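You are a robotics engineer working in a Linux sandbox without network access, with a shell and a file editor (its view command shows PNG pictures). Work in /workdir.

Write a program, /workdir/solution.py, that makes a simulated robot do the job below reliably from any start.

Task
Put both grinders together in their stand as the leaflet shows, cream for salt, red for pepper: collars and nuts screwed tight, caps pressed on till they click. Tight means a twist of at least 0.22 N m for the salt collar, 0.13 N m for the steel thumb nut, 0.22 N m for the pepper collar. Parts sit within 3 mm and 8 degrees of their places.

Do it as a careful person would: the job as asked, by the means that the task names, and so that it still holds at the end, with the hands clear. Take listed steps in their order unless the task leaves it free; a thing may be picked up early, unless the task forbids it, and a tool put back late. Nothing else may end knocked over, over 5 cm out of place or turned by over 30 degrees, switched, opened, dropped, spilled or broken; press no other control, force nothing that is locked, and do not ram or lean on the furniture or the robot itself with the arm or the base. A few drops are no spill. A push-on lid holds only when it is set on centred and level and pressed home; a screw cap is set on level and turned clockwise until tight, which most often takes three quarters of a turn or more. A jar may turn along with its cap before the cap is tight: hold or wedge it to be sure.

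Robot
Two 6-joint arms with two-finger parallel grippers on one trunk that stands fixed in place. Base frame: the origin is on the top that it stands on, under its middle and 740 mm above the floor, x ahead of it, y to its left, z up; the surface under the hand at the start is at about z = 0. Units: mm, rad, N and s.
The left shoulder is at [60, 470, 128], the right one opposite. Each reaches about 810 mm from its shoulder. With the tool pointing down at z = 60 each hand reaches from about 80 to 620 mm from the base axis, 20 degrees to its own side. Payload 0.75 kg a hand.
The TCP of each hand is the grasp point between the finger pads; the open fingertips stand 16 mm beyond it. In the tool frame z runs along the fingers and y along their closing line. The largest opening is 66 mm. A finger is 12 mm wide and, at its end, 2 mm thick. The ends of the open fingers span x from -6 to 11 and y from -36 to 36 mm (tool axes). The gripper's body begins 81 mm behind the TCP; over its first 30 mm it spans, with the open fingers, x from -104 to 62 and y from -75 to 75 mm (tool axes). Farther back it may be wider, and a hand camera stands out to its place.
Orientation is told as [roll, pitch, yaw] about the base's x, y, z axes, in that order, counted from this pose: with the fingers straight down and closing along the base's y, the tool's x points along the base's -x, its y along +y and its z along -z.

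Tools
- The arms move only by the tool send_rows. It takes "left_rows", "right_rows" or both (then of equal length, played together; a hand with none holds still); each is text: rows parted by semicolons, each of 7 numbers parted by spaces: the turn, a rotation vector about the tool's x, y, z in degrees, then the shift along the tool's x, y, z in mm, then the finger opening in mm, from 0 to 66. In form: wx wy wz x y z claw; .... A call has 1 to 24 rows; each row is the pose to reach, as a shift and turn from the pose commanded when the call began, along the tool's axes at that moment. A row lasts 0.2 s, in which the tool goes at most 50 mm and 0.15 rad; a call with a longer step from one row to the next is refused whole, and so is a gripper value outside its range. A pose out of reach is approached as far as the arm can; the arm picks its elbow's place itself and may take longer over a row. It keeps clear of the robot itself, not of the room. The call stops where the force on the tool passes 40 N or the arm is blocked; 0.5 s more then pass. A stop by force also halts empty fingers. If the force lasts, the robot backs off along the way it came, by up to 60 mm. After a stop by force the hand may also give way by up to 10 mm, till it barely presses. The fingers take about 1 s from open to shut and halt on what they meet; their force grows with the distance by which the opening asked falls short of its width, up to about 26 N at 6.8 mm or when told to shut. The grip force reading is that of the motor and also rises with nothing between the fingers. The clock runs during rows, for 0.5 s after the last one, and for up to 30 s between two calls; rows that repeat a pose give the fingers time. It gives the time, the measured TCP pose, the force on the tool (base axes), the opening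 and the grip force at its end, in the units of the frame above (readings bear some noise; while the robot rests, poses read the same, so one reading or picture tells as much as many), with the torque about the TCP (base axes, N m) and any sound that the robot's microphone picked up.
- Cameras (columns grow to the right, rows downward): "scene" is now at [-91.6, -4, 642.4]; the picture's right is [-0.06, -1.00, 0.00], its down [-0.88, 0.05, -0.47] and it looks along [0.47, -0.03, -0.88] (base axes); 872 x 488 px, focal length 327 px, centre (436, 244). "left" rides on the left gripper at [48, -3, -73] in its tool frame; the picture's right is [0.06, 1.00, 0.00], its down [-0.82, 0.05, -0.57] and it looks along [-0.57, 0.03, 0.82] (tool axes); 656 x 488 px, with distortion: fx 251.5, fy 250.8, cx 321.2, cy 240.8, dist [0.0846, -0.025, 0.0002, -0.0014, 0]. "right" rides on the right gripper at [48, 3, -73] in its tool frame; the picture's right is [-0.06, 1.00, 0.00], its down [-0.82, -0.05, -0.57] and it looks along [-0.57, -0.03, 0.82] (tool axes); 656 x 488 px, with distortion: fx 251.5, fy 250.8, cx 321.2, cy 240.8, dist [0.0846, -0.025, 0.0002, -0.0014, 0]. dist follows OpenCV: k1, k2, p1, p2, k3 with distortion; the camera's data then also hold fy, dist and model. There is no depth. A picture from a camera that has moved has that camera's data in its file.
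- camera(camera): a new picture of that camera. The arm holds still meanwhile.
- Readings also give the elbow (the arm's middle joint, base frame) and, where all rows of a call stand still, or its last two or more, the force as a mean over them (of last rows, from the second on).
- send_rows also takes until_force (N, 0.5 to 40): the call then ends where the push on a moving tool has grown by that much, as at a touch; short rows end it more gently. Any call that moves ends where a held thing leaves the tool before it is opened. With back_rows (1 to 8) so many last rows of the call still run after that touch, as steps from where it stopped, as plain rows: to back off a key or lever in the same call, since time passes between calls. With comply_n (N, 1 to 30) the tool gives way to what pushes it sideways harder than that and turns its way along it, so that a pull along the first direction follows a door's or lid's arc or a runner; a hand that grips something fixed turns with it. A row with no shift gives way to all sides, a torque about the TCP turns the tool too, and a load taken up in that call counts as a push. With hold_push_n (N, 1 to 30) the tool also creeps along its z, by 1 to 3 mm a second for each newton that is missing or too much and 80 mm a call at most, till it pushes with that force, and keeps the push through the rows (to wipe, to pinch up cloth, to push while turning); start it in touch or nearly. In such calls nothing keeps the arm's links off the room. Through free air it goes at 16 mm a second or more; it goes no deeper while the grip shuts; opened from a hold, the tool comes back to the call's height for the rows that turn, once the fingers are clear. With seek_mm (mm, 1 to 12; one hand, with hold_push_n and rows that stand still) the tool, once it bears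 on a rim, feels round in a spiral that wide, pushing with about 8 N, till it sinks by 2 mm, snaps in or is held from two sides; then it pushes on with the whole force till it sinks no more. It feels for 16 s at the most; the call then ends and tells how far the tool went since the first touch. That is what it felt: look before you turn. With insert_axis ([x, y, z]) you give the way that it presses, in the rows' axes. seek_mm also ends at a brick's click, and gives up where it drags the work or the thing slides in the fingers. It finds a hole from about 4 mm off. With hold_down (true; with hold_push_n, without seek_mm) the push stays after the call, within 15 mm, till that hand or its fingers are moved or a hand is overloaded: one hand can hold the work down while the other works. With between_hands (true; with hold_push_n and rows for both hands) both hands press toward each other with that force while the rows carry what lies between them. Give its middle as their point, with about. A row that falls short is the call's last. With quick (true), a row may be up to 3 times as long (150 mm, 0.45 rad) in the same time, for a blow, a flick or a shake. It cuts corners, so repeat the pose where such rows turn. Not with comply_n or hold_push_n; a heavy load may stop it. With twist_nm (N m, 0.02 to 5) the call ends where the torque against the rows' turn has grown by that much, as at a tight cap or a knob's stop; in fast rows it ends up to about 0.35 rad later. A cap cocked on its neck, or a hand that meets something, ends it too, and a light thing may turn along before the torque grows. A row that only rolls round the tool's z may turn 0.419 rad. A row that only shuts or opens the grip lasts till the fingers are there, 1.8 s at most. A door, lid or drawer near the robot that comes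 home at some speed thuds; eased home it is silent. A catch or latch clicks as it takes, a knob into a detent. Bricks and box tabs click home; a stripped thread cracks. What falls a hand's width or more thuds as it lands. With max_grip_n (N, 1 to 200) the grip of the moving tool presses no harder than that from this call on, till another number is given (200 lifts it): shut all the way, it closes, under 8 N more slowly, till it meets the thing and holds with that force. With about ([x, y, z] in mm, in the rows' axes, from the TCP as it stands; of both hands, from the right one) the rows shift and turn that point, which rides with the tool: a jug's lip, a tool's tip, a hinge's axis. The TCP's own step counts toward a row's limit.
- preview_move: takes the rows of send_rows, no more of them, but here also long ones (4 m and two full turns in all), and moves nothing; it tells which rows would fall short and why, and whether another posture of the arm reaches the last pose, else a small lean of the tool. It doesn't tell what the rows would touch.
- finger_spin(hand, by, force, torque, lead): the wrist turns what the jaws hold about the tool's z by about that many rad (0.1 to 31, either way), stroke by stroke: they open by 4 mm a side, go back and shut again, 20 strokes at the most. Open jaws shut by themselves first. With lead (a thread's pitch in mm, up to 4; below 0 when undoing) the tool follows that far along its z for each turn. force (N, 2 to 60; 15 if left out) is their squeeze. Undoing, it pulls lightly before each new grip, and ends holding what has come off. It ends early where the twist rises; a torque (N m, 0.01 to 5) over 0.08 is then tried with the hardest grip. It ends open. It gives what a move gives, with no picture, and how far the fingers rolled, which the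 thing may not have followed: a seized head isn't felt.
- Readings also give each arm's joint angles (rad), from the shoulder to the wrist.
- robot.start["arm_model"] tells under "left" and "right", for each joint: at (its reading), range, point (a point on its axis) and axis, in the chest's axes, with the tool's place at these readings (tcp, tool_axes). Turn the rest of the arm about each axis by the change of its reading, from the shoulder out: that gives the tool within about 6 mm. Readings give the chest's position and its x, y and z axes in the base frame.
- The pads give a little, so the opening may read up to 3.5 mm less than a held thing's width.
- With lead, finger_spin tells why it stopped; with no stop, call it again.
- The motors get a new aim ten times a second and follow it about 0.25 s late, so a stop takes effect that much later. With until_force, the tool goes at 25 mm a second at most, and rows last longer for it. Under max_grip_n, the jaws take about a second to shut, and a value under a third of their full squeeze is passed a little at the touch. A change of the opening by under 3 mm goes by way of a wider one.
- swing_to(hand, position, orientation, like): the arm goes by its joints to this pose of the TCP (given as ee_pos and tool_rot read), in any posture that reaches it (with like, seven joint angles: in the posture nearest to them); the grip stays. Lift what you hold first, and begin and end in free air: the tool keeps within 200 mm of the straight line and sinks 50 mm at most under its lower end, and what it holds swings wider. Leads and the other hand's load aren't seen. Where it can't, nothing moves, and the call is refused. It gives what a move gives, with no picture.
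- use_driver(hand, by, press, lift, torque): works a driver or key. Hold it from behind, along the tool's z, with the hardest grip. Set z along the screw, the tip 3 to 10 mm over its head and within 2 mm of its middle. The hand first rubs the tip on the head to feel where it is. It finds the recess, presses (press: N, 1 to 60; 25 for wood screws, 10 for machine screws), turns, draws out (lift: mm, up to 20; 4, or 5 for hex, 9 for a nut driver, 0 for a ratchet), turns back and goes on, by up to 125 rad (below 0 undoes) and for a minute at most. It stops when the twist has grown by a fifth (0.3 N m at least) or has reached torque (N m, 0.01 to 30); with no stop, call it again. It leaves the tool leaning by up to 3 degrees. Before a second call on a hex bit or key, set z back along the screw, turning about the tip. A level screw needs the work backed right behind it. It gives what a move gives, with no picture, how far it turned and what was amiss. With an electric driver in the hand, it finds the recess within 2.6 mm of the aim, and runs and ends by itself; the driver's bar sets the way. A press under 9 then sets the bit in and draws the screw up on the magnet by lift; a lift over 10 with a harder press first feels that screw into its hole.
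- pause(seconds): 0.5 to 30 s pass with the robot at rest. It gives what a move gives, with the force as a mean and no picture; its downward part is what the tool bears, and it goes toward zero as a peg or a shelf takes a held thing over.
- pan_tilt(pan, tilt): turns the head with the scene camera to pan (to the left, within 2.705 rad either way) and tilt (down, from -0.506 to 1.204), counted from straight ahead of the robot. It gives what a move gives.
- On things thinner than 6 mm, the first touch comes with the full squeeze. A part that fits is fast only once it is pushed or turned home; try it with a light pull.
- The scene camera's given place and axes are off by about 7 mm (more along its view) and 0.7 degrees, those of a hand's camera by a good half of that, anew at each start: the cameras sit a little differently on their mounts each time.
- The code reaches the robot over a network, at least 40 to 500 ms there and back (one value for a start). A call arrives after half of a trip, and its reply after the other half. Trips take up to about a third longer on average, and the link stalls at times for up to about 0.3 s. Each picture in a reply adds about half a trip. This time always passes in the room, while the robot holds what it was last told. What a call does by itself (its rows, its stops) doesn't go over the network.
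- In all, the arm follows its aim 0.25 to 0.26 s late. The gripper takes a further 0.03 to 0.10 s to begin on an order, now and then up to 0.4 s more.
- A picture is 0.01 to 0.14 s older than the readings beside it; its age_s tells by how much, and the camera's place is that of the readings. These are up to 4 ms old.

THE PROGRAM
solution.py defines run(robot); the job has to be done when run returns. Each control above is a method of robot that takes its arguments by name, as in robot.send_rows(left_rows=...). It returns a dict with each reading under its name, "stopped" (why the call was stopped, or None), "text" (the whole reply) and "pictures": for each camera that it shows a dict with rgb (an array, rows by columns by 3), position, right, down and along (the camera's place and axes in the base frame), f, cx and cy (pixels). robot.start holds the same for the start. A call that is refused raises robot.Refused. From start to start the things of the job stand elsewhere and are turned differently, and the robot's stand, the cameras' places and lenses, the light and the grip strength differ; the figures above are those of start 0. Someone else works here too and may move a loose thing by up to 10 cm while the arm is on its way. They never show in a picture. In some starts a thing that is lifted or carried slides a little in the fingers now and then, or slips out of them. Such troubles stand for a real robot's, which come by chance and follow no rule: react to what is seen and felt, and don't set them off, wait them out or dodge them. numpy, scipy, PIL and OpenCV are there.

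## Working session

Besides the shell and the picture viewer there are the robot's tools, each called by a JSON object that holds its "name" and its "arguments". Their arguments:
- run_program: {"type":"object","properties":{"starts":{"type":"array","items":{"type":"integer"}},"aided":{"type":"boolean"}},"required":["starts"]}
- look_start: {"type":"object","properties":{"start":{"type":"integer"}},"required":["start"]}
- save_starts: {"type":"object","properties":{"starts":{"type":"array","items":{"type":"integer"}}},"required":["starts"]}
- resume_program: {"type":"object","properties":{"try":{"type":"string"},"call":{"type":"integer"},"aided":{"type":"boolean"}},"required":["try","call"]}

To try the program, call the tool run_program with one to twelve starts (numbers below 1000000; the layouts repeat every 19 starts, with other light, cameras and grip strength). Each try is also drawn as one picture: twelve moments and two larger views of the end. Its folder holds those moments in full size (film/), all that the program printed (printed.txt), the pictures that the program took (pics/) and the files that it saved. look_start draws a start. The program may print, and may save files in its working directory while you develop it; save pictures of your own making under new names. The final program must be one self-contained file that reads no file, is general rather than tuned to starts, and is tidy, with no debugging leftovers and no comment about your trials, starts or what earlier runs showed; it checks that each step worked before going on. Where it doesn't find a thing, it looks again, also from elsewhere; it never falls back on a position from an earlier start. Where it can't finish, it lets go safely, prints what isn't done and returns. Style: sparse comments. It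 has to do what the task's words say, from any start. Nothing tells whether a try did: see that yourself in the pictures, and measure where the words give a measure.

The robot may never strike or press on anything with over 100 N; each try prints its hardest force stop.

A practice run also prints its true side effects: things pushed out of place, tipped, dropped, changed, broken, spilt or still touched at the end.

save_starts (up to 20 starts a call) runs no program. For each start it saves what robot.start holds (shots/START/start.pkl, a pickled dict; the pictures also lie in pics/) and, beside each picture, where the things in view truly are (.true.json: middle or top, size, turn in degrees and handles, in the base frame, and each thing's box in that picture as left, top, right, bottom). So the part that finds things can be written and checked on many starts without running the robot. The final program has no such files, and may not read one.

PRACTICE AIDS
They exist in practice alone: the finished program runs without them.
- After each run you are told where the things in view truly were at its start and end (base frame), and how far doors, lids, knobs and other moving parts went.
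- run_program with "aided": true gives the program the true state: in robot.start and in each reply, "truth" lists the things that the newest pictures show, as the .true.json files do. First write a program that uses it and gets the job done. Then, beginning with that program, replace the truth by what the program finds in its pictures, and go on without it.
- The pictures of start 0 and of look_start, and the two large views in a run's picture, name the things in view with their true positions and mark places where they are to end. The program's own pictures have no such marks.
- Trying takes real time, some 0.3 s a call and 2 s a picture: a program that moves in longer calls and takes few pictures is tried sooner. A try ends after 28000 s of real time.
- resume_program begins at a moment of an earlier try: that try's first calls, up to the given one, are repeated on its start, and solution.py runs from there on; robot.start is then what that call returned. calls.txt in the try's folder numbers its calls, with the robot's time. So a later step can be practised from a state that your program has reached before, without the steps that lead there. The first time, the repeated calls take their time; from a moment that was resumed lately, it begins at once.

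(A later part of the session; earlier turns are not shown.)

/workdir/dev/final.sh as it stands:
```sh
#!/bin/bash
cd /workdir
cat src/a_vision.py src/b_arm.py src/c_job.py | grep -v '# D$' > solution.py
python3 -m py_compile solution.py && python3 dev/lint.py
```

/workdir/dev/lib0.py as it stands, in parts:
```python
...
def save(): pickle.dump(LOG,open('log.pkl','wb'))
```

```bash
cd /workdir; dev/final.sh; cp solution.py dev/final_v10.py; grep -v -E "preview|  go|  bear" runs/034_start218/notes.txt | cut -c1-200 | head -150; sed -n 690,885p src/c_job.py
```

```text
1618 lines; longest 144
undefined self top
attrs never read set()
[]
1070 pick salt cap [168.6 240.8   4.0] [ 0.4 -0.2  0.5] 0.86 yaw -0.00 lean 0.00
1073 gripped 38.60 miss [-0.3  0.2  0.4] seen [-0.3  1.1  0.3] in hand [ 1.3 -0.0 21.6] 0.79
1076 inspect far 38.60 in hand [ 1.4 -0.0 21.4] ax[-0.5  0.3] 0 target [ 0.0 -0.7  0.2] 0.63
1080 inspect near 38.60 in hand [ 1.3 -0.0 21.5] ax[-0.3  0.1] 0 target [-0.3 -0.4 -0.0] 0.42
1080 LAB offset 4.50
1080    off [ 1.6 -4.0  0.0] 127.08 probe 0
1080    off [-0.1 -0.2  0.0] 125.52 probe 0
1081    foot [ -0.4   1.5 118.5] for 118 F 2.40
1082    foot [ -0.4   0.4 118.2] for 114 F 10.00
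1082 peck cap [ -0.4   0.4 118.2] rest 117
1084 CK saltcapdown
1088 measure salt cap [ -3.8   1.5 121.1] ax[-0.7 -1.7] 0.45 group 0.27 [-4.8  0.0  5.6] seat 114
1092 press 12 [  3.7  -0.6 137.9] [-0.1 -0.8 11.1] False
1094 press 20 [  3.9  -0.4 137.9] [-0.3  0.8 16.5] False
1096 press 26 [  3.9  -0.1 137.7] [-0.5  0.5 26.6] False
1097 press 31 [  3.7   0.2 137.6] [ 0.9 -0.9 29.6] False
1106 regrip 39.30 [ 1.5 -0.4 22.4]
1107 hangs [-2.1 -3.6  3.3] 0.40 [  0.1  -0.0 128.5] [ 0.0 -0.5 -1.8]
1117    foot [0.3 0.1 2.1] for 2 F 1.50
1117    foot [ 0.2 -0.4  0.2] for -1 F 8.20
1117 set down [253.6 318.9   4.2] [253.3 319.3   4.0] yaw 0.00 0 tilt 0.00
1121 MISHAP the cap does not click
1122 pick salt cap [253.6 318.9   4.0] [-0.6  0.3  0.4] 0.83 yaw -0.00 lean 0.00
1125 gripped 38.80 miss [-1.0  0.1  0.6] seen [0.2 0.2 0.3] in hand [ 0.1  0.0 22.1] 0.78
1129 inspect far 38.80 in hand [ 0.2  0.1 21.9] ax[-0.3 -0.2] 0 target [ 0.2 -4.3  0.2] 0.61
1132 inspect near 38.80 in hand [ 0.1  0.1 22.0] ax[-0.2  0.0] 0 target [-0.2 -0.1  0.1] 0.48
1132    off [-0.1 -0.4  0.0] 126.48 probe 0
1133    foot [ -0.4   0.3 117.8] for 118 F 0.90
1134    foot [ -0.4   0.2 115.4] for 114 F 2.20
1135    foot [ -0.3  -0.3 115.3] for 112.40 F 2.50
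1135 SOUND ['heard: snap']
1135    foot [  0.2  -0.2 113.9] for 109.40 F 12.30
1135 peck cap [  0.2  -0.2 113.9] rest 117
1135 CK saltcapdown
1139 measure salt cap [  0.1   0.0 114.4] ax[0.6 0.3] 0.63 group 0.47 [-0.8  0.0 -0.8] seat 114
1142 LAB mounted salt
1144 pick pepper cap [ 167.9 -278.5    4.0] [ 0.0 -2.0  0.1] 0.85 yaw -0.00 lean 0.00
1148 gripped 38.60 miss [ 0.2 -0.2  0.4] seen [ 0.3 -0.7 -0.1] in hand [ 1.1 -0.0 21.6] 0.85
1151 inspect far 38.60 in hand [ 1.0 -0.0 21.6] ax[ 0.4 -0.4] 0 target [ 0.1  0.4 -0.0] 0.55
1154 inspect near 38.60 in hand [ 1.2 -0.1 21.7] ax[-0.1 -0.3] 0 target [-1.1 -0.1  0.0] 0.31
1154 LAB offset 4.50
1154    off [ 2.6 -3.8  0.0] 128.06 probe 0
1154    off [ 0.4 -0.6  0.0] 126.57 probe 0
1156    foot [ -0.8   0.7 118.0] for 118 F 0.80
1156    foot [ -0.7   0.9 117.7] for 114 F 5.70
1157    foot [ -0.7   0.8 117.4] for 114.68 F 4.20
1158    foot [ -0.6   1.1 117.7] for 111.68 F 7.40
1158 peck cap [ -0.6   1.1 117.7] rest 117
1159 CK peppercapdown
1163 measure pepper cap [ -0.1  -0.1 114.9] ax[1.3 1.3] 0.65 group 0.41 [-1.6  0.0 -1.6] seat 114
1167 press 12 [  4.3   0.3 138.4] [ 0.4  0.3 10.9] False
1168 press 20 [  4.7   0.7 138.0] [ 0.5 -1.0 17.8] False
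1170 press 26 [  4.9   0.5 137.8] [ 0.1  1.7 26.7] False
1172 press 31 [  4.7   0.2 137.9] [-0.1 -1.4 28.6] False
1180 regrip 39.40 [ 1.4  0.3 23.4]
1182 hangs [ 2.1 -3.5 -4.7] 0.41 [  0.2  -0.5 128.1] [ 0.5  1.5 -0.7]
1192    foot [ 0.4 -0.5  2.7] for 2 F 5.20
1192 set down [ 253.0 -356.8    6.7] [ 252.6 -356.3    4.0] yaw -0.00 0 tilt 0.00
1195 MISHAP the cap does not click
1196 pick pepper cap [ 253.0 -356.8    4.0] [ 1.0  0.2 -0.3] 0.88 yaw -0.00 lean 0.00
1200 gripped 38.80 miss [ 0.6 -0.3  0.7] seen [ 0.1 -0.4  0.1] in hand [ 1.8 -0.1 23.1] 0.82
1204 inspect far 38.80 in hand [ 1.6 -0.1 23.6] ax[-0.4 -0.0] 0 target [ 4.1 -3.7 -0.2] 0.50
1206 inspect near 38.80 in hand [ 1.8 -0.2 23.5] ax[-0.7  0.3] 0 target [-0.3 -0.0  0.0] 0.35
1206    off [-0.4  1.0  0.0] 126.71 probe 0
1207    off [-0.6 -0.1  0.0] 125.50 probe 0
1208    foot [ -0.2  -0.8 119.1] for 118 F 0.70
1209    foot [ -0.1  -0.5 115.1] for 114 F 3.30
1210    foot [  0.4   0.7 114.8] for 112.06 F 2.90
1210    foot [  0.4   0.7 114.3] for 109.06 F 7.30
1210 peck cap [  0.4   0.7 114.3] rest 117
1211 SOUND ['heard: snap']
1212 CK peppercapdown
1216 measure pepper cap [ -0.1  -0.2 113.8] ax[0.7 0.8] 0.55 group 0.43 [ 0.0  0.8 -2.4] seat 114
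1219 LAB mounted pepper
1219 LAB deaf
1223 measure salt cap [  0.2  -0.1 114.3] ax[0.2 0.7] 0.64 group 0.54 [-0.8  0.0  1.6] seat 114
1228 press 12 [  3.2  -0.1 135.5] [-0.6  2.6 12.4] False
1229 press 20 [  3.2   0.4 135.4] [ 0.0  0.0 17.5] False
1230 press 26 [  3.3   0.2 135.3] [ 0.3 -0.2 23.9] False
1232 press 31 [  3.4   0.1 135.2] [ 0.4 -2.3 34.7] False
1238 regrip 39.60 [ 1.2  0.2 23.9]
1239 hangs [ 0.0  0.8 -4.3] 0.52 [ -0.3   0.8 127.5] [ 0.0  0.0 -5.4]
1245 STOP stopped in row 1 (left hand): the force on the tool changed by as much as was asked; the c F [ 1.2 -0.8 -0.9] T [-14.0 -17.0   2.0]
1247 STOP stopped in row 1 (left hand): the force on the tool changed by as much as was asked; the c F [-0.9 -0.5 -2.0] T [-16.0 -12.0  -2.0]
1247 set down [255.8 318.5 120.8] [253.3 319.3   4.0] yaw -0.00 0 tilt 0.02
1250 MISHAP the cap does not click
1252 STOP stopped in row 3 (left hand): the force on the tool passed its limit at 40 N (the readings F [-1.4  0.0  4.3] T [15.0  1.0  5.0]
1252 MISHAP the left arm was stopped
1253 STOP stopped in row 2 (left hand): the force on the tool passed its limit at 47 N (the readings F [-2.0  1.0  3.0] T [14.0 -4.0  4.0]
1254 MISHAP the left arm was stopped
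1255 STOP stopped in row 2 (left hand): the force on the tool passed its limit at 46 N (the readings F [-1.8  1.1  5.0] T [16.0 -1.0  1.0]
1256 MISHAP the left arm was stopped
1257 STOP stopped in row 3 (left hand): the force on the tool passed its limit at 51 N (the readings F [-1.4  0.9  5.7] T [23.0  3.0  5.0]
1258 MISHAP the left arm was stopped
1259 STOP stopped in row 3 (left hand): the force on the tool passed its limit at 48 N (the readings F [-0.5  0.4  5.7] T [21.0  6.0  5.0]
1260 MISHAP the left arm was stopped
1261 STOP stopped in row 3 (left hand): the force on the tool passed its limit at 66 N (the readings F [ 0.8  0.5 -1.3] T [-4.0 -2.0  1.0]
1262 MISHAP the left arm was stopped
1263 pick salt cap [255.8 318.5   4.0] [-4.3  4.2 -0.0] 0.28 yaw -0.00 lean 0.00
1270 confirmed []
1270 find cap [(0.26, array([257.1, 324.8,   0.8])), (0.25, array([158.9, 380.4,   4.1])), (0.23, array([158.8, 346.5,   0.0])), (0.19, array([187.4, 382.9,  11.3])), (0.16, array([148.7, 431.4,   6.2
1270 fallen cap [(0.37, array([154.5, 301.9,  28.6]), 8, [0.02, 1.0, 0.06]), (0.26, array([257.1, 324.8,   0.8]), 1, [-0.0, 0.0, 1.0]), (0.26, array([254.3, 343.1,  21.5]), 1, [0.01, 1.0, 0.02]), (0.2
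1284 pick salt cap [154.5 301.9  28.6] [6.4 7.9 0.1] 0.45 yaw 1.55 lean 0.36
1292 pick salt cap [160.9 309.8  28.6] [-5.2  3.5 -0.0] 0.01 yaw -1.59 lean 0.23
1306 confirmed []
1306 find cap [(0.35, array([433.8,  38.2,  12.0])), (0.33, array([409.2,  57.6,   4.5])), (0.28, array([254.7, 323.8,   2.2])), (0.19, array([ 59.5, 381.1,  11.3])), (0.16, array([145.9, 430.9,   1.5
1306 fallen cap [(0.44, array([195.6, -53.5,  18.2]), 12, [-0.01, 0.31, 0.95]), (0.35, array([433.8,  38.2,  12.0]), 12, [0.0, 0.0, 1.0]), (0.34, array([188.3,  97.4,  33.8]), 12, [0.03, 1.0, -0.04]),
1340 pick salt cap [195.6 -53.5  18.2] [ 8.6 -0.6  0.0] 0.63 yaw -1.30 lean 0.32
1344 pick salt cap [204.2 -54.1  18.2] [2.5 0.7 0.0] 0.63 yaw -1.85 lean 0.32
1349 bad grip 54.60 [ 3.2 -2.0 19.9]
1352 MISHAP the cap was not gripped well
                raise Failed('the grinder does not show from the side')
        for _ in range(2):
            arm.go(before(0))
        arm.grip(0)
        note('steadied', arm.width, arm.force, gap(arm.T, before(0))[:3])  # D
        if not 47 < arm.width < 54:
            raise Failed('the collar was not gripped well')

    def tighten(self, g):
        """Tightens the nut with the idle hand, leaning it to reach, while the grinder's own hand steadies it."""
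        self.release(g.arm)
        self.steady(g)
        checkpoint(self, g.name + 'steady')  # D
        arm = self.other(g).arm
        lean = np.arcsin(np.clip((norm((g.well.at - arm.shoulder)[:2]) - 530) / 150, 0, .7))
        R = facing(arm.bearing(g.well.at), -lean) @ turn(-Z * .3)
        bodies, twists = [g.pending.copy(g.point(SEAT['nut'])), *g.guides()], [0]
        arm.opening = WIDTH['nut'] + 14
        self.travel(arm, shifted(self.grasp(bodies[0], R), Z * 25))
        for stroke in range(12):
            view = arm.look()
            shift, found = locate(view, bodies, 4 if stroke else 9, 3 if stroke else 6)
            note('over nut', shift, found, 'lean', lean, arm.q)  # D
            snap(view, [b.copy(b.at + shift) for b in bodies], 'lean')  # D
            if found > .3:
                bodies = [body.copy(body.at + shift) for body in bodies]
            elif not stroke:
                raise Failed('the nut does not show')
            # In the middle of the pads the nut is not squeezed out when they slip.
            if self.regrip(arm, bodies[0].copy(bodies[0].at - 2.5 * R[:, 0]), R):
                arm.held = None
                twists.append(arm.wind(.65, .03, TIGHTEN['nut']))
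            note('tighten', turn_of(R.T @ arm.T[:3, :3])[2], 'F', arm.force, 'T', arm.twist * 100, arm.width, np.array(twists) * 100)  # D
            arm.loosen(max(WIDTH['nut'] - arm.width, 0) + 7)
            if proven(twists, TIGHTEN['nut']):
                self.unhand(g)
                return twists[-1]
            arm.roll(turn_of(arm.T[:3, :3].T @ R)[2], .41)
        raise Failed('the nut does not get tight')

    def unhand(self, g):
        """Takes both hands off a steadied grinder."""
        arm, idle = g.arm, self.other(g)
        self.release(idle.arm)
        idle.arm.opening = 66
        self.park(idle)
        arm.loosen(20)
        back = shifted(arm.T, -45 * arm.T[:3, 2])
        arm.go(back, shifted(back, -45 * arm.T[:3, 2] + Z * 70))
        arm.swing(upright(arm.home(170)), near=g.posture)
        g.posture = None

    def press(self, g):
        """Presses the cap home with the closed fingertips."""
        arm, top = g.arm, REST['cap'] + g.pending.height

        def above(height):
            return upright(g.point(top + height + TIP) + X * 3)

        arm.go(shifted(arm.T, Z * max(above(14)[2, 3] - arm.T[2, 3], 0)), above(14))
        self.measure(g, arm.look(), 6)
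        arm.grip(0)
        arm.go(above(4))
        arm.go(above(-3))
        for push in (12, 20, 26, 31):
            arm.bear(push, 2)
            note('press', push, apply(arm.T, Z * TIP) - g.point(0), arm.force, arm.clicked)  # D
            if arm.clicked:
                break
        arm.relax()

    def try_cap(self, g):
        """Pulls at a cap that has not clicked; unless the grinder comes along, it is laid back to be set on anew."""
        arm = g.arm
        arm.back_off(14)
        arm.grip(WIDTH['cap'] + 17)
        if not self.regrip(arm, g.pending.copy(g.point(REST['cap'])), facing(0)):
            raise Failed('the cap was not gripped well')
        arm.back_off(13)
        if not self.hangs(g):
            g.pending = None
            self.set_down(g)
            raise Failed('the cap does not click')
        self.lower(arm, g.point(0), np.arange(g.foot()[2] - 3, SEAT['cap'] - 8, -3))
        arm.clicked = True
        self.release(arm)

    def judge(self, g):
        """Looks from above what has become of the pending part; tells whether it sits in its place."""
        arm, part, kind, levels = g.arm, g.pending, g.pending.kind, []
        height = max(g.top(), REST[kind] + part.height) + 30
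        lift = shifted(arm.T, Z * max(PLATE + height - arm.T[2, 3], 0))
        arm.opening = 66
        for yaw, more in ((np.clip(yaw_of(lift), -1, 1), 0), (-.7 * arm.side, 10), (.5 * arm.side, 20)):
            arm.go(*[lift] * (not more), upright(g.point(height + more), yaw))
            part.at[2], view = PLATE + SEAT[kind] + 3, arm.look()
            if self.measure(g, view, 6 if not more else 10):
                levels.append(g.level())
                if g.level() - SEAT[kind] < LEEWAY[kind]:
                    return True
        if levels:
            part.at[2] = PLATE + np.median(levels)
            if not g.threaded() and (kind not in ('collar', 'nut', 'cap') or g.level() > PAST[kind] + 1.5):
                g.loose[kind], g.pending = part, None
        elif kind in ('seal', 'collar', 'cap') and (cocked := askew([view], part.copy(g.point(ENTRY[kind] - 5))))[1] > .5:
            g.loose[kind], g.pending = cocked[0], None
        elif self.find_stand(g) > 4:
            return self.judge(g)
        elif not g.threaded():
            g.hint, g.pending = g.well.at[:2].copy(), None
        return False

    def recover(self, g, kind):
        """Frees the hand after a mishap and finds out whether the part is on the grinder."""
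        arm = g.arm
        if g.posture is not None:
            self.unhand(g)
        if arm.lost:
            at, arm.held, arm.opening = apply(arm.T, arm.held.at), None, arm.span + 4
            g.hint = at[:2]
            if g.pending is None and norm((at - g.well.at)[:2]) < 15:
                g.pending, g.levels = g.blank[kind].copy(g.point(REST[kind])), []
        if g.pending is not None:
            self.release(arm)
            self.judge(g)
        elif arm.held is not None:
            self.set_down(g)

    def mount(self, g, kind):
        """Does one step of the leaflet for one grinder."""
        g.shunned, g.visited, g.hint, tight = [], [], None, kind not in TIGHTEN
        for attempt in range(8):
            try:
                if attempt:
                    self.recover(g, kind)
                if g.pending is None:
                    tight, g.arm.clicked = kind not in TIGHTEN, False
                    self.pick(g, kind)
                    self.insert(g, kind)
                    if kind in ('collar', 'nut', 'cap'): checkpoint(self, g.name + kind + 'down')  # D
                if not tight:
                    twist, tight = self.screw(g, kind), True
                    print(f'The {g.name} {kind} is tightened to about {twist:.2f} N m.')
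                if g.arm.held is not None:
                    self.release(g.arm)
                if kind == 'cap' and not g.arm.clicked:
                    self.press(g)
                    if not g.arm.clicked:
                        self.try_cap(g)
                if not self.judge(g):
                    tight = kind not in TIGHTEN
                    raise Failed(f'the {kind} does not sit in its place')
                break
            except Failed as why:
                note('MISHAP', why)  # D
                print(f'At the {g.name} {kind}: {why}.')
                trouble = why
        else:
            raise trouble
        g.stack.append(g.pending.copy(g.point(SEAT[kind])))
        g.pending = None
        self.park(g)

    def withdraw(self):
        """Puts down what is still held and takes the hands away."""
        for g in self.grinders:
            for attempt in range(3):
                try:
                    if g.posture is not None:
                        self.unhand(g)
                    elif g.arm.lost:
                        g.arm.held = None
                    elif g.pending is not None or attempt > 1:
                        self.release(g.arm)
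                    elif g.arm.held is not None:
                        self.set_down(g)
                    g.arm.opening = 66
                    self.park(g)
                    break
                except Failed as why:
                    print(f'While drawing back: {why}.')


def run(robot):
    job = Job(robot)
    try:
        job.survey()
        for kind in ORDER:
            for g in job.grinders:
                job.mount(g, kind)
    except Failed as why:
        print(f'Stopped: {why}.')
        job.withdraw()
    for g in job.grinders:
        missing = ORDER[len(g.stack):]
        print(f'The {g.name} grinder ' + (f'still lacks: {", ".join(missing)}.' if missing else 'is assembled.'))
```

View /workdir/runs/034_start218/film.png

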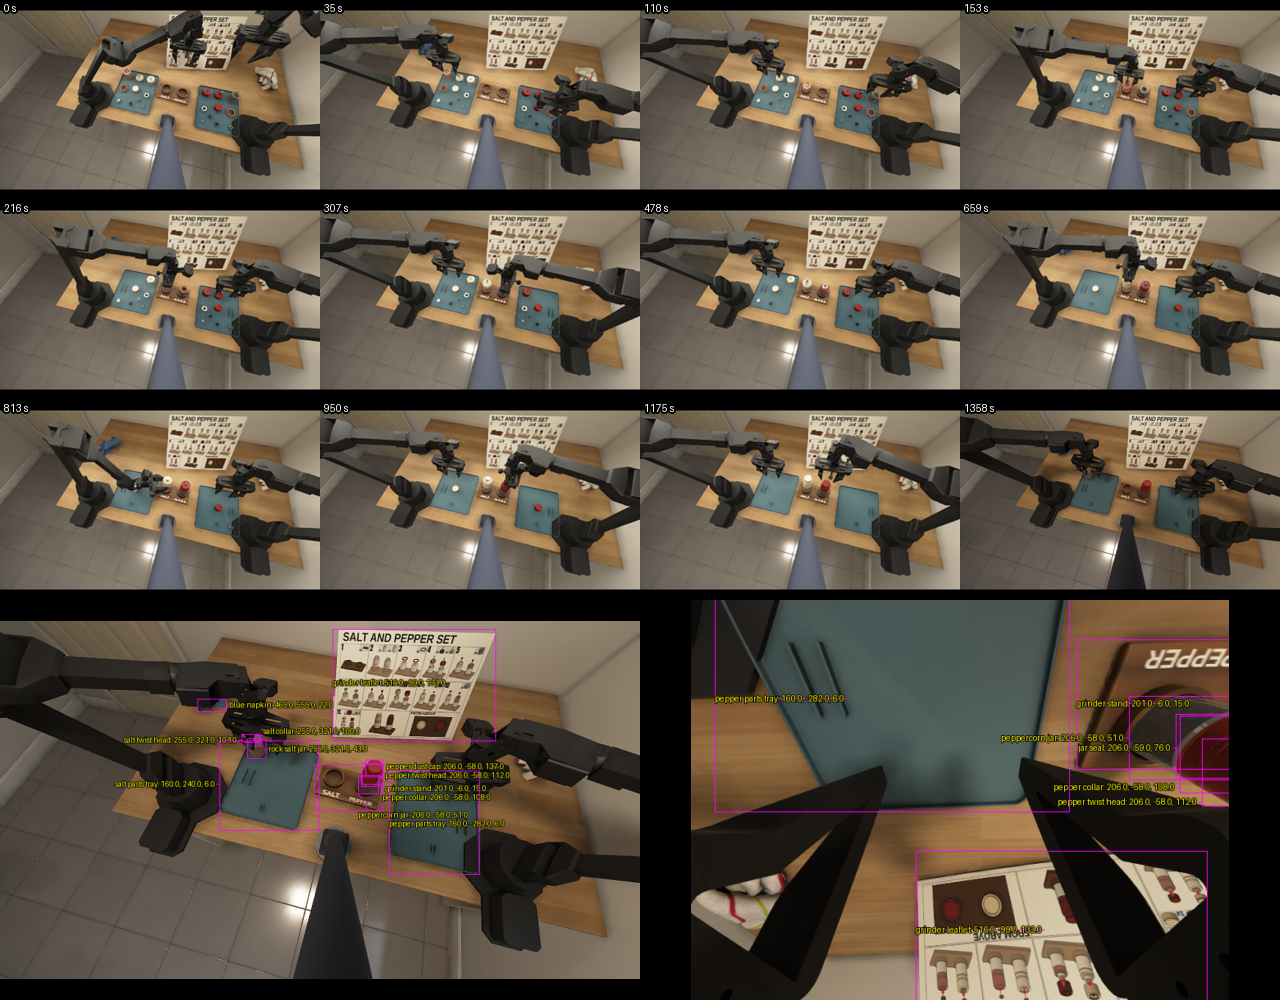

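```bash
cd /workdir; uptime; nproc; for d in runs/033_start30* runs/034_start218 runs/032* runs/031*; do echo $d $(stat -c %y $d | cut -c12-19) first $(ls -tr --time-style=+%T -l $d/pics 2>/dev/null | sed -n 2p | awk '{print $6}') last $(ls -t --time-style=+%T -l $d/pics 2>/dev/null| sed -n 2p | awk '{print $6}') n $(ls $d/pics | wc -l); done; ls -la --time-style=+%T runs/034_start218; grep -n "def hangs" -A22 src/c_job.py; grep -n "hangs(" src/c_job.py; grep -n "clicked" src/*.py; grep -n "def set_down" -A32 src/c_job.py
```

```text
 05:50:24 up 22:20,  0 users,  load average: 0.13, 0.11, 0.04
2
runs/033_start300 04:14:35 first 00:00:00 last 00:00:00 n 332
runs/033_start301 04:16:47 first 00:00:00 last 00:00:00 n 344
runs/033_start302 04:19:32 first 00:00:00 last 00:00:00 n 372
runs/033_start303 04:20:20 first 00:00:00 last 00:00:00 n 348
runs/033_start304 04:15:21 first 00:00:00 last 00:00:00 n 338
runs/033_start305 04:29:17 first 00:00:00 last 00:00:00 n 356
runs/033_start306 04:13:52 first 00:00:00 last 00:00:00 n 362
runs/033_start307 04:16:57 first 00:00:00 last 00:00:00 n 336
runs/033_start308 04:30:48 first 00:00:00 last 00:00:00 n 346
runs/033_start309 04:33:23 first 00:00:00 last 00:00:00 n 354
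runs/034_start218 05:49:45 first 00:00:00 last 00:00:00 n 80
runs/032_start75 03:05:28 first 00:00:00 last 00:00:00 n 354
runs/032_start80 03:06:26 first 00:00:00 last 00:00:00 n 406
runs/032_start92 03:03:39 first 00:00:00 last 00:00:00 n 344
runs/031_start75 02:21:41 first 00:00:00 last 00:00:00 n 112
runs/031_start80 02:22:57 first 00:00:00 last 00:00:00 n 128
runs/031_start92 02:21:09 first 00:00:00 last 00:00:00 n 112
total 1624
drwxr-xr-x   5 agent agent    4096 05:49:45 .
drwxr-xr-x 127 agent agent    4096 04:37:39 ..
-rw-r--r--   1 agent agent   25643 00:00:00 calls.txt
-rw-r--r--   1 agent agent   13283 05:37:15 ck_1083.9_saltcapdown.pkl
-rw-r--r--   1 agent agent   13283 05:39:27 ck_1135.4_saltcapdown.pkl
-rw-r--r--   1 agent agent   13047 05:40:22 ck_1158.9_peppercapdown.pkl
-rw-r--r--   1 agent agent   13047 05:42:29 ck_1212.3_peppercapdown.pkl
drwxr-xr-x   2 agent agent    4096 05:49:45 film
-rw-r--r--   1 agent agent 1381724 00:00:00 film.png
-rw-r--r--   1 agent agent   21794 05:48:09 notes.txt
drwxr-xr-x   2 agent agent    4096 05:47:56 pics
-rw-r--r--   1 agent agent     491 05:48:09 printed.txt
drwxr-xr-x   2 agent agent    4096 05:47:56 snap
-rw-r--r--   1 agent agent   89483 04:37:39 solution.py
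-rw-r--r--   1 agent agent   41156 05:48:09 trace.txt
504:    def hangs(self, g):
505-        """Whether the grinder has come up with the held part, which is then on its thread."""
506-        arm, guides, view = g.arm, g.guides(), g.arm.look()
507-        shift, found = locate(view, guides, 3, 12, [arm.held.carried(arm.T)] + self.bodies(*guides))
508-        note('hangs', shift, found, g.foot(), arm.force)  # D
509-        snap(view, [arm.held.carried(arm.T), *[b.copy(b.at + shift) for b in guides]], 'hangs_' + arm.held.kind, self.bodies(*guides))  # D
510-        return found > .35 and shift[2] > 5
511-
512-    def hover(self, g):
513-        """Carries the held part to where the grinder is seen to stand."""
514-        arm = g.arm
515-        aside = np.array([20, 55 * arm.side, 0]) * (arm.held.radius > 12)
516-        for _ in range(3):
517-            self.travel(arm, self.aim(arm, g.point(max(other.top() for other in self.grinders) + 20) + aside))
518-            if self.inspect(g, 13) > .35:
519-                return arm.go(*[self.aim(arm, g.point(height)) for height in (g.top() + 19, ENTRY[arm.held.kind] + 13)])
520-            self.find_stand(g)
521-        raise Failed('the grinder is not where it seemed')
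522-
523-    def insert(self, g, kind):
524-        """Brings the held part down onto its seat, lifting and aiming anew wherever it catches."""
525-        arm, entry, caught, doubted, highest = g.arm, ENTRY[kind], False, False, 0
526-        self.hover(g)
504:    def hangs(self, g):
538:                if kind == 'nut' and self.hangs(g):
769:        if not self.hangs(g):
src/b_arm.py:45:        self.clicked = False
src/b_arm.py:103:        self.clicked |= bool(re.search('heard:.*(snap|click)', reply.get('text', '')))
src/c_job.py:572:        if kind == 'cap' and not arm.clicked:
src/c_job.py:756:            note('press', push, apply(arm.T, Z * TIP) - g.point(0), arm.force, arm.clicked)  # D
src/c_job.py:757:            if arm.clicked:
src/c_job.py:762:        """Pulls at a cap that has not clicked; unless the grinder comes along, it is laid back to be set on anew."""
src/c_job.py:774:        arm.clicked = True
src/c_job.py:826:                    tight, g.arm.clicked = kind not in TIGHTEN, False
src/c_job.py:835:                if kind == 'cap' and not g.arm.clicked:
src/c_job.py:837:                    if not g.arm.clicked:
439:    def set_down(self, g):
440-        """Puts the held part on a free place of its tray, well away from the stand; a tilted one tips onto its foot."""
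441-        arm = g.arm
442-        sunk = -Z * arm.held.carried(self.aim(arm, 0 * Z)).bottom
443-
444-        def cramped(place):
445-            room = min(norm((body.at - place[0])[:2]) - body.radius for body in self.bodies())
446-            return max(15 - self.clearance(self.aim(arm, *place), arm.width + 8), 0) + max(arm.held.radius + 15 - room, 0)
447-
448-        spots = sorted(g.spots, key=lambda spot: -norm(spot - g.well.at))
449-        for spot, yaw in sorted(((spot + sunk, yaw) for spot in spots for yaw in (yaw_of(arm.T), 0, -.8, .8, -1.5, 1.5)), key=cramped):
450-            if cramped((spot, yaw)) < 14 and arm.reaches(self.aim(arm, spot + Z * 60, yaw), self.aim(arm, spot, yaw)):
451-                break
452-        else:
453-            raise Failed(f'there is no room to put the {arm.held.kind} down')
454-        height = max(apply(arm.T, arm.held.at)[2] - spot[2], 25)
455-        self.travel(arm, self.aim(arm, spot + Z * height, yaw))
456-        if any(arm.go(self.aim(arm, spot + Z * 8, yaw), until_force=16) for _ in range(2)):
457-            self.lower(arm, spot, np.arange(2, -14, -3), yaw, 3.5)
458-        part = arm.held.carried(arm.T)
459-        note('set down', part.at, spot, 'yaw', yaw, cramped((spot, yaw)), 'tilt', np.arccos(part.axis[2]))  # D
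460-        if part.axis[2] > .55:
461-            g.loose[part.kind] = part.copy([*part.at[:2], TRAY], Z)
462-        else:
463-            g.loose[part.kind] = part.copy([*part.at[:2], TRAY + part.radius], part.axis * [1, 1, 0] / norm(part.axis[:2]))
464-        self.release(arm)
465-
466-    @staticmethod
467-    def release(arm):
468-        """Lets go and draws the fingers off the part."""
469-        arm.loosen(4 if arm.width < 18 else 7)
470-        arm.back_off(14)
471-
```

```bash
cd /workdir; diff dev/final_v9.py dev/final_v10.py; grep -E "^12(3[2-9]|4[0-9]) " runs/034_start218/notes.txt | cut -c1-200; ls runs/034_start218 runs/034_start218/pics | head -80
```

```text
795c795
< LEEWAY = dict(dict.fromkeys(ORDER, 2.4), spring=7, ring=3, cone=4.5, washer=3, cap=1.5)
---
> LEEWAY = dict(dict.fromkeys(ORDER, 2.4), spring=7, ring=3, cone=4.5, washer=3)
1495a1496,1511
>     def try_cap(self, g):
>         """Pulls at a cap that has not clicked; unless the grinder comes along, it is laid back to be set on anew."""
>         arm = g.arm
>         arm.back_off(14)
>         arm.grip(WIDTH['cap'] + 17)
>         if not self.regrip(arm, g.pending.copy(g.point(REST['cap'])), facing(0)):
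>             raise Failed('the cap was not gripped well')
>         arm.back_off(13)
>         if not self.hangs(g):
>             g.pending = None
>             self.set_down(g)
>             raise Failed('the cap does not click')
>         self.lower(arm, g.point(0), np.arange(g.foot()[2] - 3, SEAT['cap'] - 8, -3))
>         arm.clicked = True
>         self.release(arm)
> 
1554a1571,1572
>                     if not g.arm.clicked:
>                         self.try_cap(g)
1556c1574
<                     tight, g.arm.clicked = kind not in TIGHTEN, False
---
>                     tight = kind not in TIGHTEN
1232   bear [ 0.4 -2.3 34.7] for 31 [216.4  48.8 147.2]
1232 press 31 [  3.4   0.1 135.2] [ 0.4 -2.3 34.7] False
1234   go [-0.3  0.3 -1.8  0.4  0.1 -0.0] dq [ 0.6  0.8  4.9 -0.8 -2.8  0.1] F [-0.3  0.8 -1.2] 3
1236   go [ 0.0 -0.4  1.0 -0.1  0.2  0.1] dq [-1.2  0.0 -3.4  3.2  2.0  1.2] F [-0.1 -1.3  1.2] 3
1237   go [-0.5 -0.5  0.4 -0.1  0.0  0.1] dq [ 1.9 -0.5 -0.6 -1.1 -1.0  2.2] F [ 1.6 -2.4  1.1] 1
1238 regrip 39.60 [ 1.2  0.2 23.9]
1239   go [-0.2  0.5 -2.5  0.5  0.3  0.0] dq [-0.9  6.3 -1.0  2.2  5.3 -1.1] F [ 0.0  0.0 -5.4] 3
1239 hangs [ 0.0  0.8 -4.3] 0.52 [ -0.3   0.8 127.5] [ 0.0  0.0 -5.4]
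1243   go [-0.5 -0.7 -1.1  0.3  0.3  0.0] dq [ 4.4  5.4 -0.8 -0.5  1.9  4.9] F [ 0.2  0.7 -1.4] 13
1245 STOP stopped in row 1 (left hand): the force on the tool changed by as much as was asked; the c F [ 1.2 -0.8 -0.9] T [-14.0 -17.0   2.0]
1245   go [  0.8  -0.5 108.9  -0.0  -0.1   0.1] dq [   0.4 -198.3 -227.7   -0.1  423.2    1.5] F [ 0.2  0.9 -1.2] 6
1247 STOP stopped in row 1 (left hand): the force on the tool changed by as much as was asked; the c F [-0.9 -0.5 -2.0] T [-16.0 -12.0  -2.0]
1247   go [  2.1  -0.7 108.9  -0.3  -0.9   0.0] dq [   0.8 -202.8 -223.5   -4.6  410.7    1.2] F [ 0.0  0.3 -1.4] 6
1247 set down [255.8 318.5 120.8] [253.3 319.3   4.0] yaw -0.00 0 tilt 0.02
runs/034_start218:
calls.txt
ck_1083.9_saltcapdown.pkl
ck_1135.4_saltcapdown.pkl
ck_1158.9_peppercapdown.pkl
ck_1212.3_peppercapdown.pkl
film
film.png
notes.txt
pics
printed.txt
snap
solution.py
trace.txt

runs/034_start218/pics:
1011_left.json
1011_left.png
1023_left.json
1023_left.png
1027_left.json
1027_left.png
1029_left.json
1029_left.png
1032_left.json
1032_left.png
1041_left.json
1041_left.png
1045_right.json
1045_right.png
1049_right.json
1049_right.png
1051_right.json
1051_right.png
1054_right.json
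1054_right.png
1065_right.json
1065_right.png
1085_right.json
1085_right.png
1095_right.json
1095_right.png
1099_right.json
1099_right.png
1101_right.json
1101_right.png
1104_right.json
1104_right.png
1116_right.json
1116_right.png
1120_left.json
1120_left.png
1138_left.json
1138_left.png
1168_left.json
1168_left.png
1171_left.json
1171_left.png
1174_left.json
1174_left.png
1177_left.json
1177_left.png
1180_left.json
1180_left.png
1187_left.json
1187_left.png
1196_left.json
1196_left.png
1199_left.json
1199_left.png
1202_left.json
1202_left.png
1205_left.json
1205_left.png
1208_left.json
1208_left.png
1212_left.json
1212_left.png
1215_left.json
1215_left.png
```

```bash
cd /workdir; ls runs/034_start218/snap | grep -i hang; grep -n "def guides" -A10 src/c_job.py; grep -n "def locate" -A32 src/a_vision.py; grep -n "def regrip" -A22 src/c_job.py; grep -n "def inspect" -A30 src/c_job.py; python3 -c "
from PIL import Image
import glob
fs=sorted(glob.glob('runs/034_start218/snap/*hangs*.png')+glob.glob('runs/034_start218/snap/*hangs*.jpg'))
ims=[Image.open(f).convert('RGB') for f in fs]
print(fs,[i.size for i in ims])
W=sum(i.size[0] for i in ims);H=max(i.size[1] for i in ims)
o=Image.new('RGB',(W,H));x=0
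for i in ims:o.paste(i,(x,0));x+=i.size[0]
o.save('pics/a.png')"; cat dev/tail.py
```

```text
1106.8_06_l_hangs_cap.pkl
1181.7_17_r_hangs_cap.pkl
1239.3_24_l_hangs_cap.pkl
52:    def guides(self):
53-        """The parts that the next one is centred on."""
54-        kinds = ('collar', 'head') if len(self.stack) > 2 else ('jar',)
55-        return [body for body in self.stack if body.kind in kinds] or [self.well]
56-
57-    def crown(self):
58-        """What shows best of the grinder from above."""
59-        return [self.well, *(body for body in self.stack if body.radius > 20)][-1]
60-
61-    def parts(self):
62-        return [body for body in (self.well, *self.stack, self.pending) if body is not None]
345:def locate(view, bodies, reach, depth, others=()):
346-    """How far the bodies stand from where they are thought to be, and how well they show."""
347-    step, fits = 1.5 if depth else .7, []
348-    shifts = grid(span(reach, step), span(reach, step), span(depth, step))
349-    scores = match([view], bodies, shifts, others) - .03 * ((shifts / (reach, reach, depth or 1)) ** 2).sum(1)
350-    for _ in range(5 if depth else 1):
351-        start = shifts[scores.argmax()]
352-        scores[norm(shifts - start, axis=1) < 2.5] = -1
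353-        fits.append(fit([view], bodies, (reach / 2, reach / 2, .3 + depth / 2), others=others, start=start, reaches=(2, 2, 1.5, 1.5)))
354-    seen, found, _ = max(fits, key=lambda item: item[1])
355-    return seen[0].at - bodies[0].at, found
356-
357-
358-def tiles(low, high, levels):
359-    """Middles of the squares that cover a rectangle, on each of these levels."""
360-    return grid(*(np.arange(a + 20, b + 20, 42) for a, b in zip(low, high)), levels)
361-
362-
363-def search(views, body, low, high, levels, others=(), count=4):
364-    """The likeliest places of the body within a rectangle, best first, as (score, body)."""
365-    step = 1.5 if body.radius < 12 else 2.5
366-    shifts = grid(span(21, step), span(21, step), [0])
367-    peaks = []
368-    for at in tiles(low, high, levels):
369-        near = [view for view in views if view.shows(view.project(at + grid([-20, 20], [-20, 20], [0]))).any()]
370-        if near:
371-            scores = match(near, [body.copy(at)], shifts, pitch=5)
372-            peak = body.copy(at + shifts[scores.argmax()])
373-            if all(norm((peak.at - other.at)[:2]) > .8 * (body.radius + other.radius) for other in others):
374-                peaks.append((scores.max() - off_colour(near, peak), peak))
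375-    found = []
376-    for _, peak in sorted(peaks, key=lambda item: -item[0]):
377-        if all(norm((peak.at - other.at)[:2]) > body.radius for _, other in found):
651:    def regrip(self, arm, part, R, cup=False):
652-        """Grips the screwed part again; held by its cup, the collar has the fingertips on its shoulder."""
653-        goal = shifted(self.grasp(part, R), Z * (22.5 if cup else 1.5 if part.kind == 'collar' else 1))
654-        if not cup and arm.width < WIDTH[part.kind] + 4:
655-            arm.grip(WIDTH[part.kind] + 9)
656-        for _ in range(4):
657-            if norm(gap(goal, arm.T)[:3]) > 1:
658-                arm.go(goal)
659-        if cup:
660-            arm.grip(45.5)
661-            arm.go(shifted(goal, -Z * 11))
662-            note('cup', apply(arm.T, Z * TIP) - part.at, arm.force)  # D
663-        arm.grip(0)
664-        arm.take(part)
665-        note('regrip', arm.width, arm.held.at)  # D
666-        return abs(arm.width - (40 if cup else WIDTH[part.kind])) < 2.5
667-
668-    def steady(self, g):
669-        """Grips the collar from the side, so that the grinder cannot turn."""
670-        arm, bodies = g.arm, [body.copy() for body in g.stack if body.radius > 25]
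671-        R = facing(arm.bearing(g.well.at), -1.48)
672-        collar = g.point(SEAT['collar'] + 9)
673-
490:    def inspect(self, g, reach):
491-        """Measures the held part and the grinder in one picture; returns how well the grinder shows."""
492-        arm, guides, view = g.arm, g.guides(), g.arm.look()
493-        if arm.held.kind != 'spring':
494-            self.in_hand(arm, view)
495-        shift, found = locate(view, guides, reach, 0, [arm.held.carried(arm.T)] + self.bodies(*guides))
496-        tag = 'far' if reach > 5 else 'near'  # D
497-        note('inspect', tag, arm.width, 'in hand', arm.held.at, arm.held.axis, _S.get('held', 0), 'target', shift, found)  # D
498-        snap(view, [arm.held.carried(arm.T), *[b.copy(b.at + shift) for b in guides]], tag + '_' + arm.held.kind, self.bodies(*guides))  # D
499-        # Through the jar's glass the well shows poorly.
500-        if found > (.48 if arm.held.kind == 'jar' and reach < 5 else .35):
501-            g.shift(shift)
502-        return found
503-
504-    def hangs(self, g):
505-        """Whether the grinder has come up with the held part, which is then on its thread."""
506-        arm, guides, view = g.arm, g.guides(), g.arm.look()
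507-        shift, found = locate(view, guides, 3, 12, [arm.held.carried(arm.T)] + self.bodies(*guides))
508-        note('hangs', shift, found, g.foot(), arm.force)  # D
509-        snap(view, [arm.held.carried(arm.T), *[b.copy(b.at + shift) for b in guides]], 'hangs_' + arm.held.kind, self.bodies(*guides))  # D
510-        return found > .35 and shift[2] > 5
511-
512-    def hover(self, g):
513-        """Carries the held part to where the grinder is seen to stand."""
514-        arm = g.arm
515-        aside = np.array([20, 55 * arm.side, 0]) * (arm.held.radius > 12)
516-        for _ in range(3):
517-            self.travel(arm, self.aim(arm, g.point(max(other.top() for other in self.grinders) + 20) + aside))
518-            if self.inspect(g, 13) > .35:
519-                return arm.go(*[self.aim(arm, g.point(height)) for height in (g.top() + 19, ENTRY[arm.held.kind] + 13)])
520-            self.find_stand(g)
[] []


# ---- practice harness ----
import pickle as _pk, time as _tm, glob as _gl, os as _os
np.set_printoptions(precision=1,suppress=True,linewidth=200,floatmode='fixed')
_S=dict(t=0.,n=0)
def _f(x):
    if isinstance(x,(float,np.floating)): return f'{x:.2f}'
    if isinstance(x,np.ndarray) and x.size==3 and abs(norm(x)-1)<1e-6: return 'ax'+str(np.degrees(x[:2]))
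    return str(x)
def note(*a):
    with open('notes.txt','a') as f: f.write(f"{_S['t']:.0f} "+' '.join(map(_f,a))+'\n')
def snap(view,bodies,tag,others=()):
    _S['n']+=1; _os.makedirs('snap',exist_ok=True); name=f"snap/{_S['t']:06.1f}_{_S['n']%100:02d}_{view.arm.name[0] if hasattr(view,'arm') else 's'}_{tag}"
    d={k:v for k,v in view.__dict__.items() if k not in('image','flow','mask','arm')}
    if hasattr(view,'arm'): d['mount']=view.arm.mount
    _pk.dump(dict(view=d,mask=cv2.imencode('.png',view.mask)[1],bodies=[(b.kind,b.hue,b.at,b.axis) for b in bodies],others=[(b.kind,b.hue,b.at,b.axis) for b in others]),open(name+'.pkl','wb'))
def trace(arm,what,n,stopped):
    with open('trace.txt','a') as f: f.write(' '.join([f"{_S['t']:.2f}",arm.name,what,str(n),str(int(bool(stopped)))]+[f'{v:.5f}' for v in (*arm.command,*arm.q,*arm.way,*arm.force,*arm.torque,arm.width)])+'\n')
class _Proxy:
    def __init__(s,r): s._r=r; s.start=r.start; s.Refused=r.Refused
    def __getattr__(s,k):
        f=getattr(s._r,k)
        def g(**kw):
            r=f(**kw)
            if 'time' in r: _S['t']=r['time']
            _S['last']=r
            snd=[l for l in r.get('text','').split('\n') if 'sound' in l or 'hear' in l]
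            if snd: note('SOUND',snd)
            return r
        return g
class _P(_pk.Pickler):
    def persistent_id(s,o):
        if isinstance(o,_Proxy): return 'robot'
        if isinstance(o,type) and globals().get(o.__name__) is o and o.__name__ in('Lab','Job','Grinder','Arm','Body','View'): return o.__name__
class _U(_pk.Unpickler):
    def persistent_load(s,k): return _S['robot'] if k=='robot' else globals()[k]
def checkpoint(job,tag):
    with open(f"ck_{_S['t']:.1f}_{tag}.pkl",'wb') as f: _P(f).dump(job)
    note('CK',tag)
def resumed(robot):
    _S['robot']=r=_Proxy(robot); _S['t']=robot.start.get('time',-1)
    if _S['t']==0: return r,None
    C=[_U(open(f,'rb')).load() for f in _gl.glob('/workdir/runs/0*/ck_*.pkl') if abs(float(f.split('/ck_')[1].split('_')[0])-_S['t'])<.11]
    job=min(C,key=lambda j:sum(norm(g.arm.angles-np.array(robot.start[g.arm.name+'_joint angles'])[Arm.JOINTS]) for g in j.grinders))
    for g in job.grinders:
        for k,v in dict(pending=None,hint=None,posture=None,levels=[]).items(): g.__dict__.setdefault(k,v)
        for k,v in dict(clicked=False,span=0.,shoulder=g.arm.points[1]).items(): g.arm.__dict__.setdefault(k,v)
        g.arm.read(robot.start)
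    for g in job.grinders:
        for b in job.bodies()+list(g.blank.values())+[g.arm.held]*(g.arm.held is not None): b.__init__(b.kind,b.hue,b.at,b.axis)
    return r,jobTraceback (most recent call last):
  File "<string>", line 7, in <module>
    W=sum(i.size[0] for i in ims);H=max(i.size[1] for i in ims)
                                    ~~~^^^^^^^^^^^^^^^^^^^^^^^^
ValueError: max() iterable argument is empty
```

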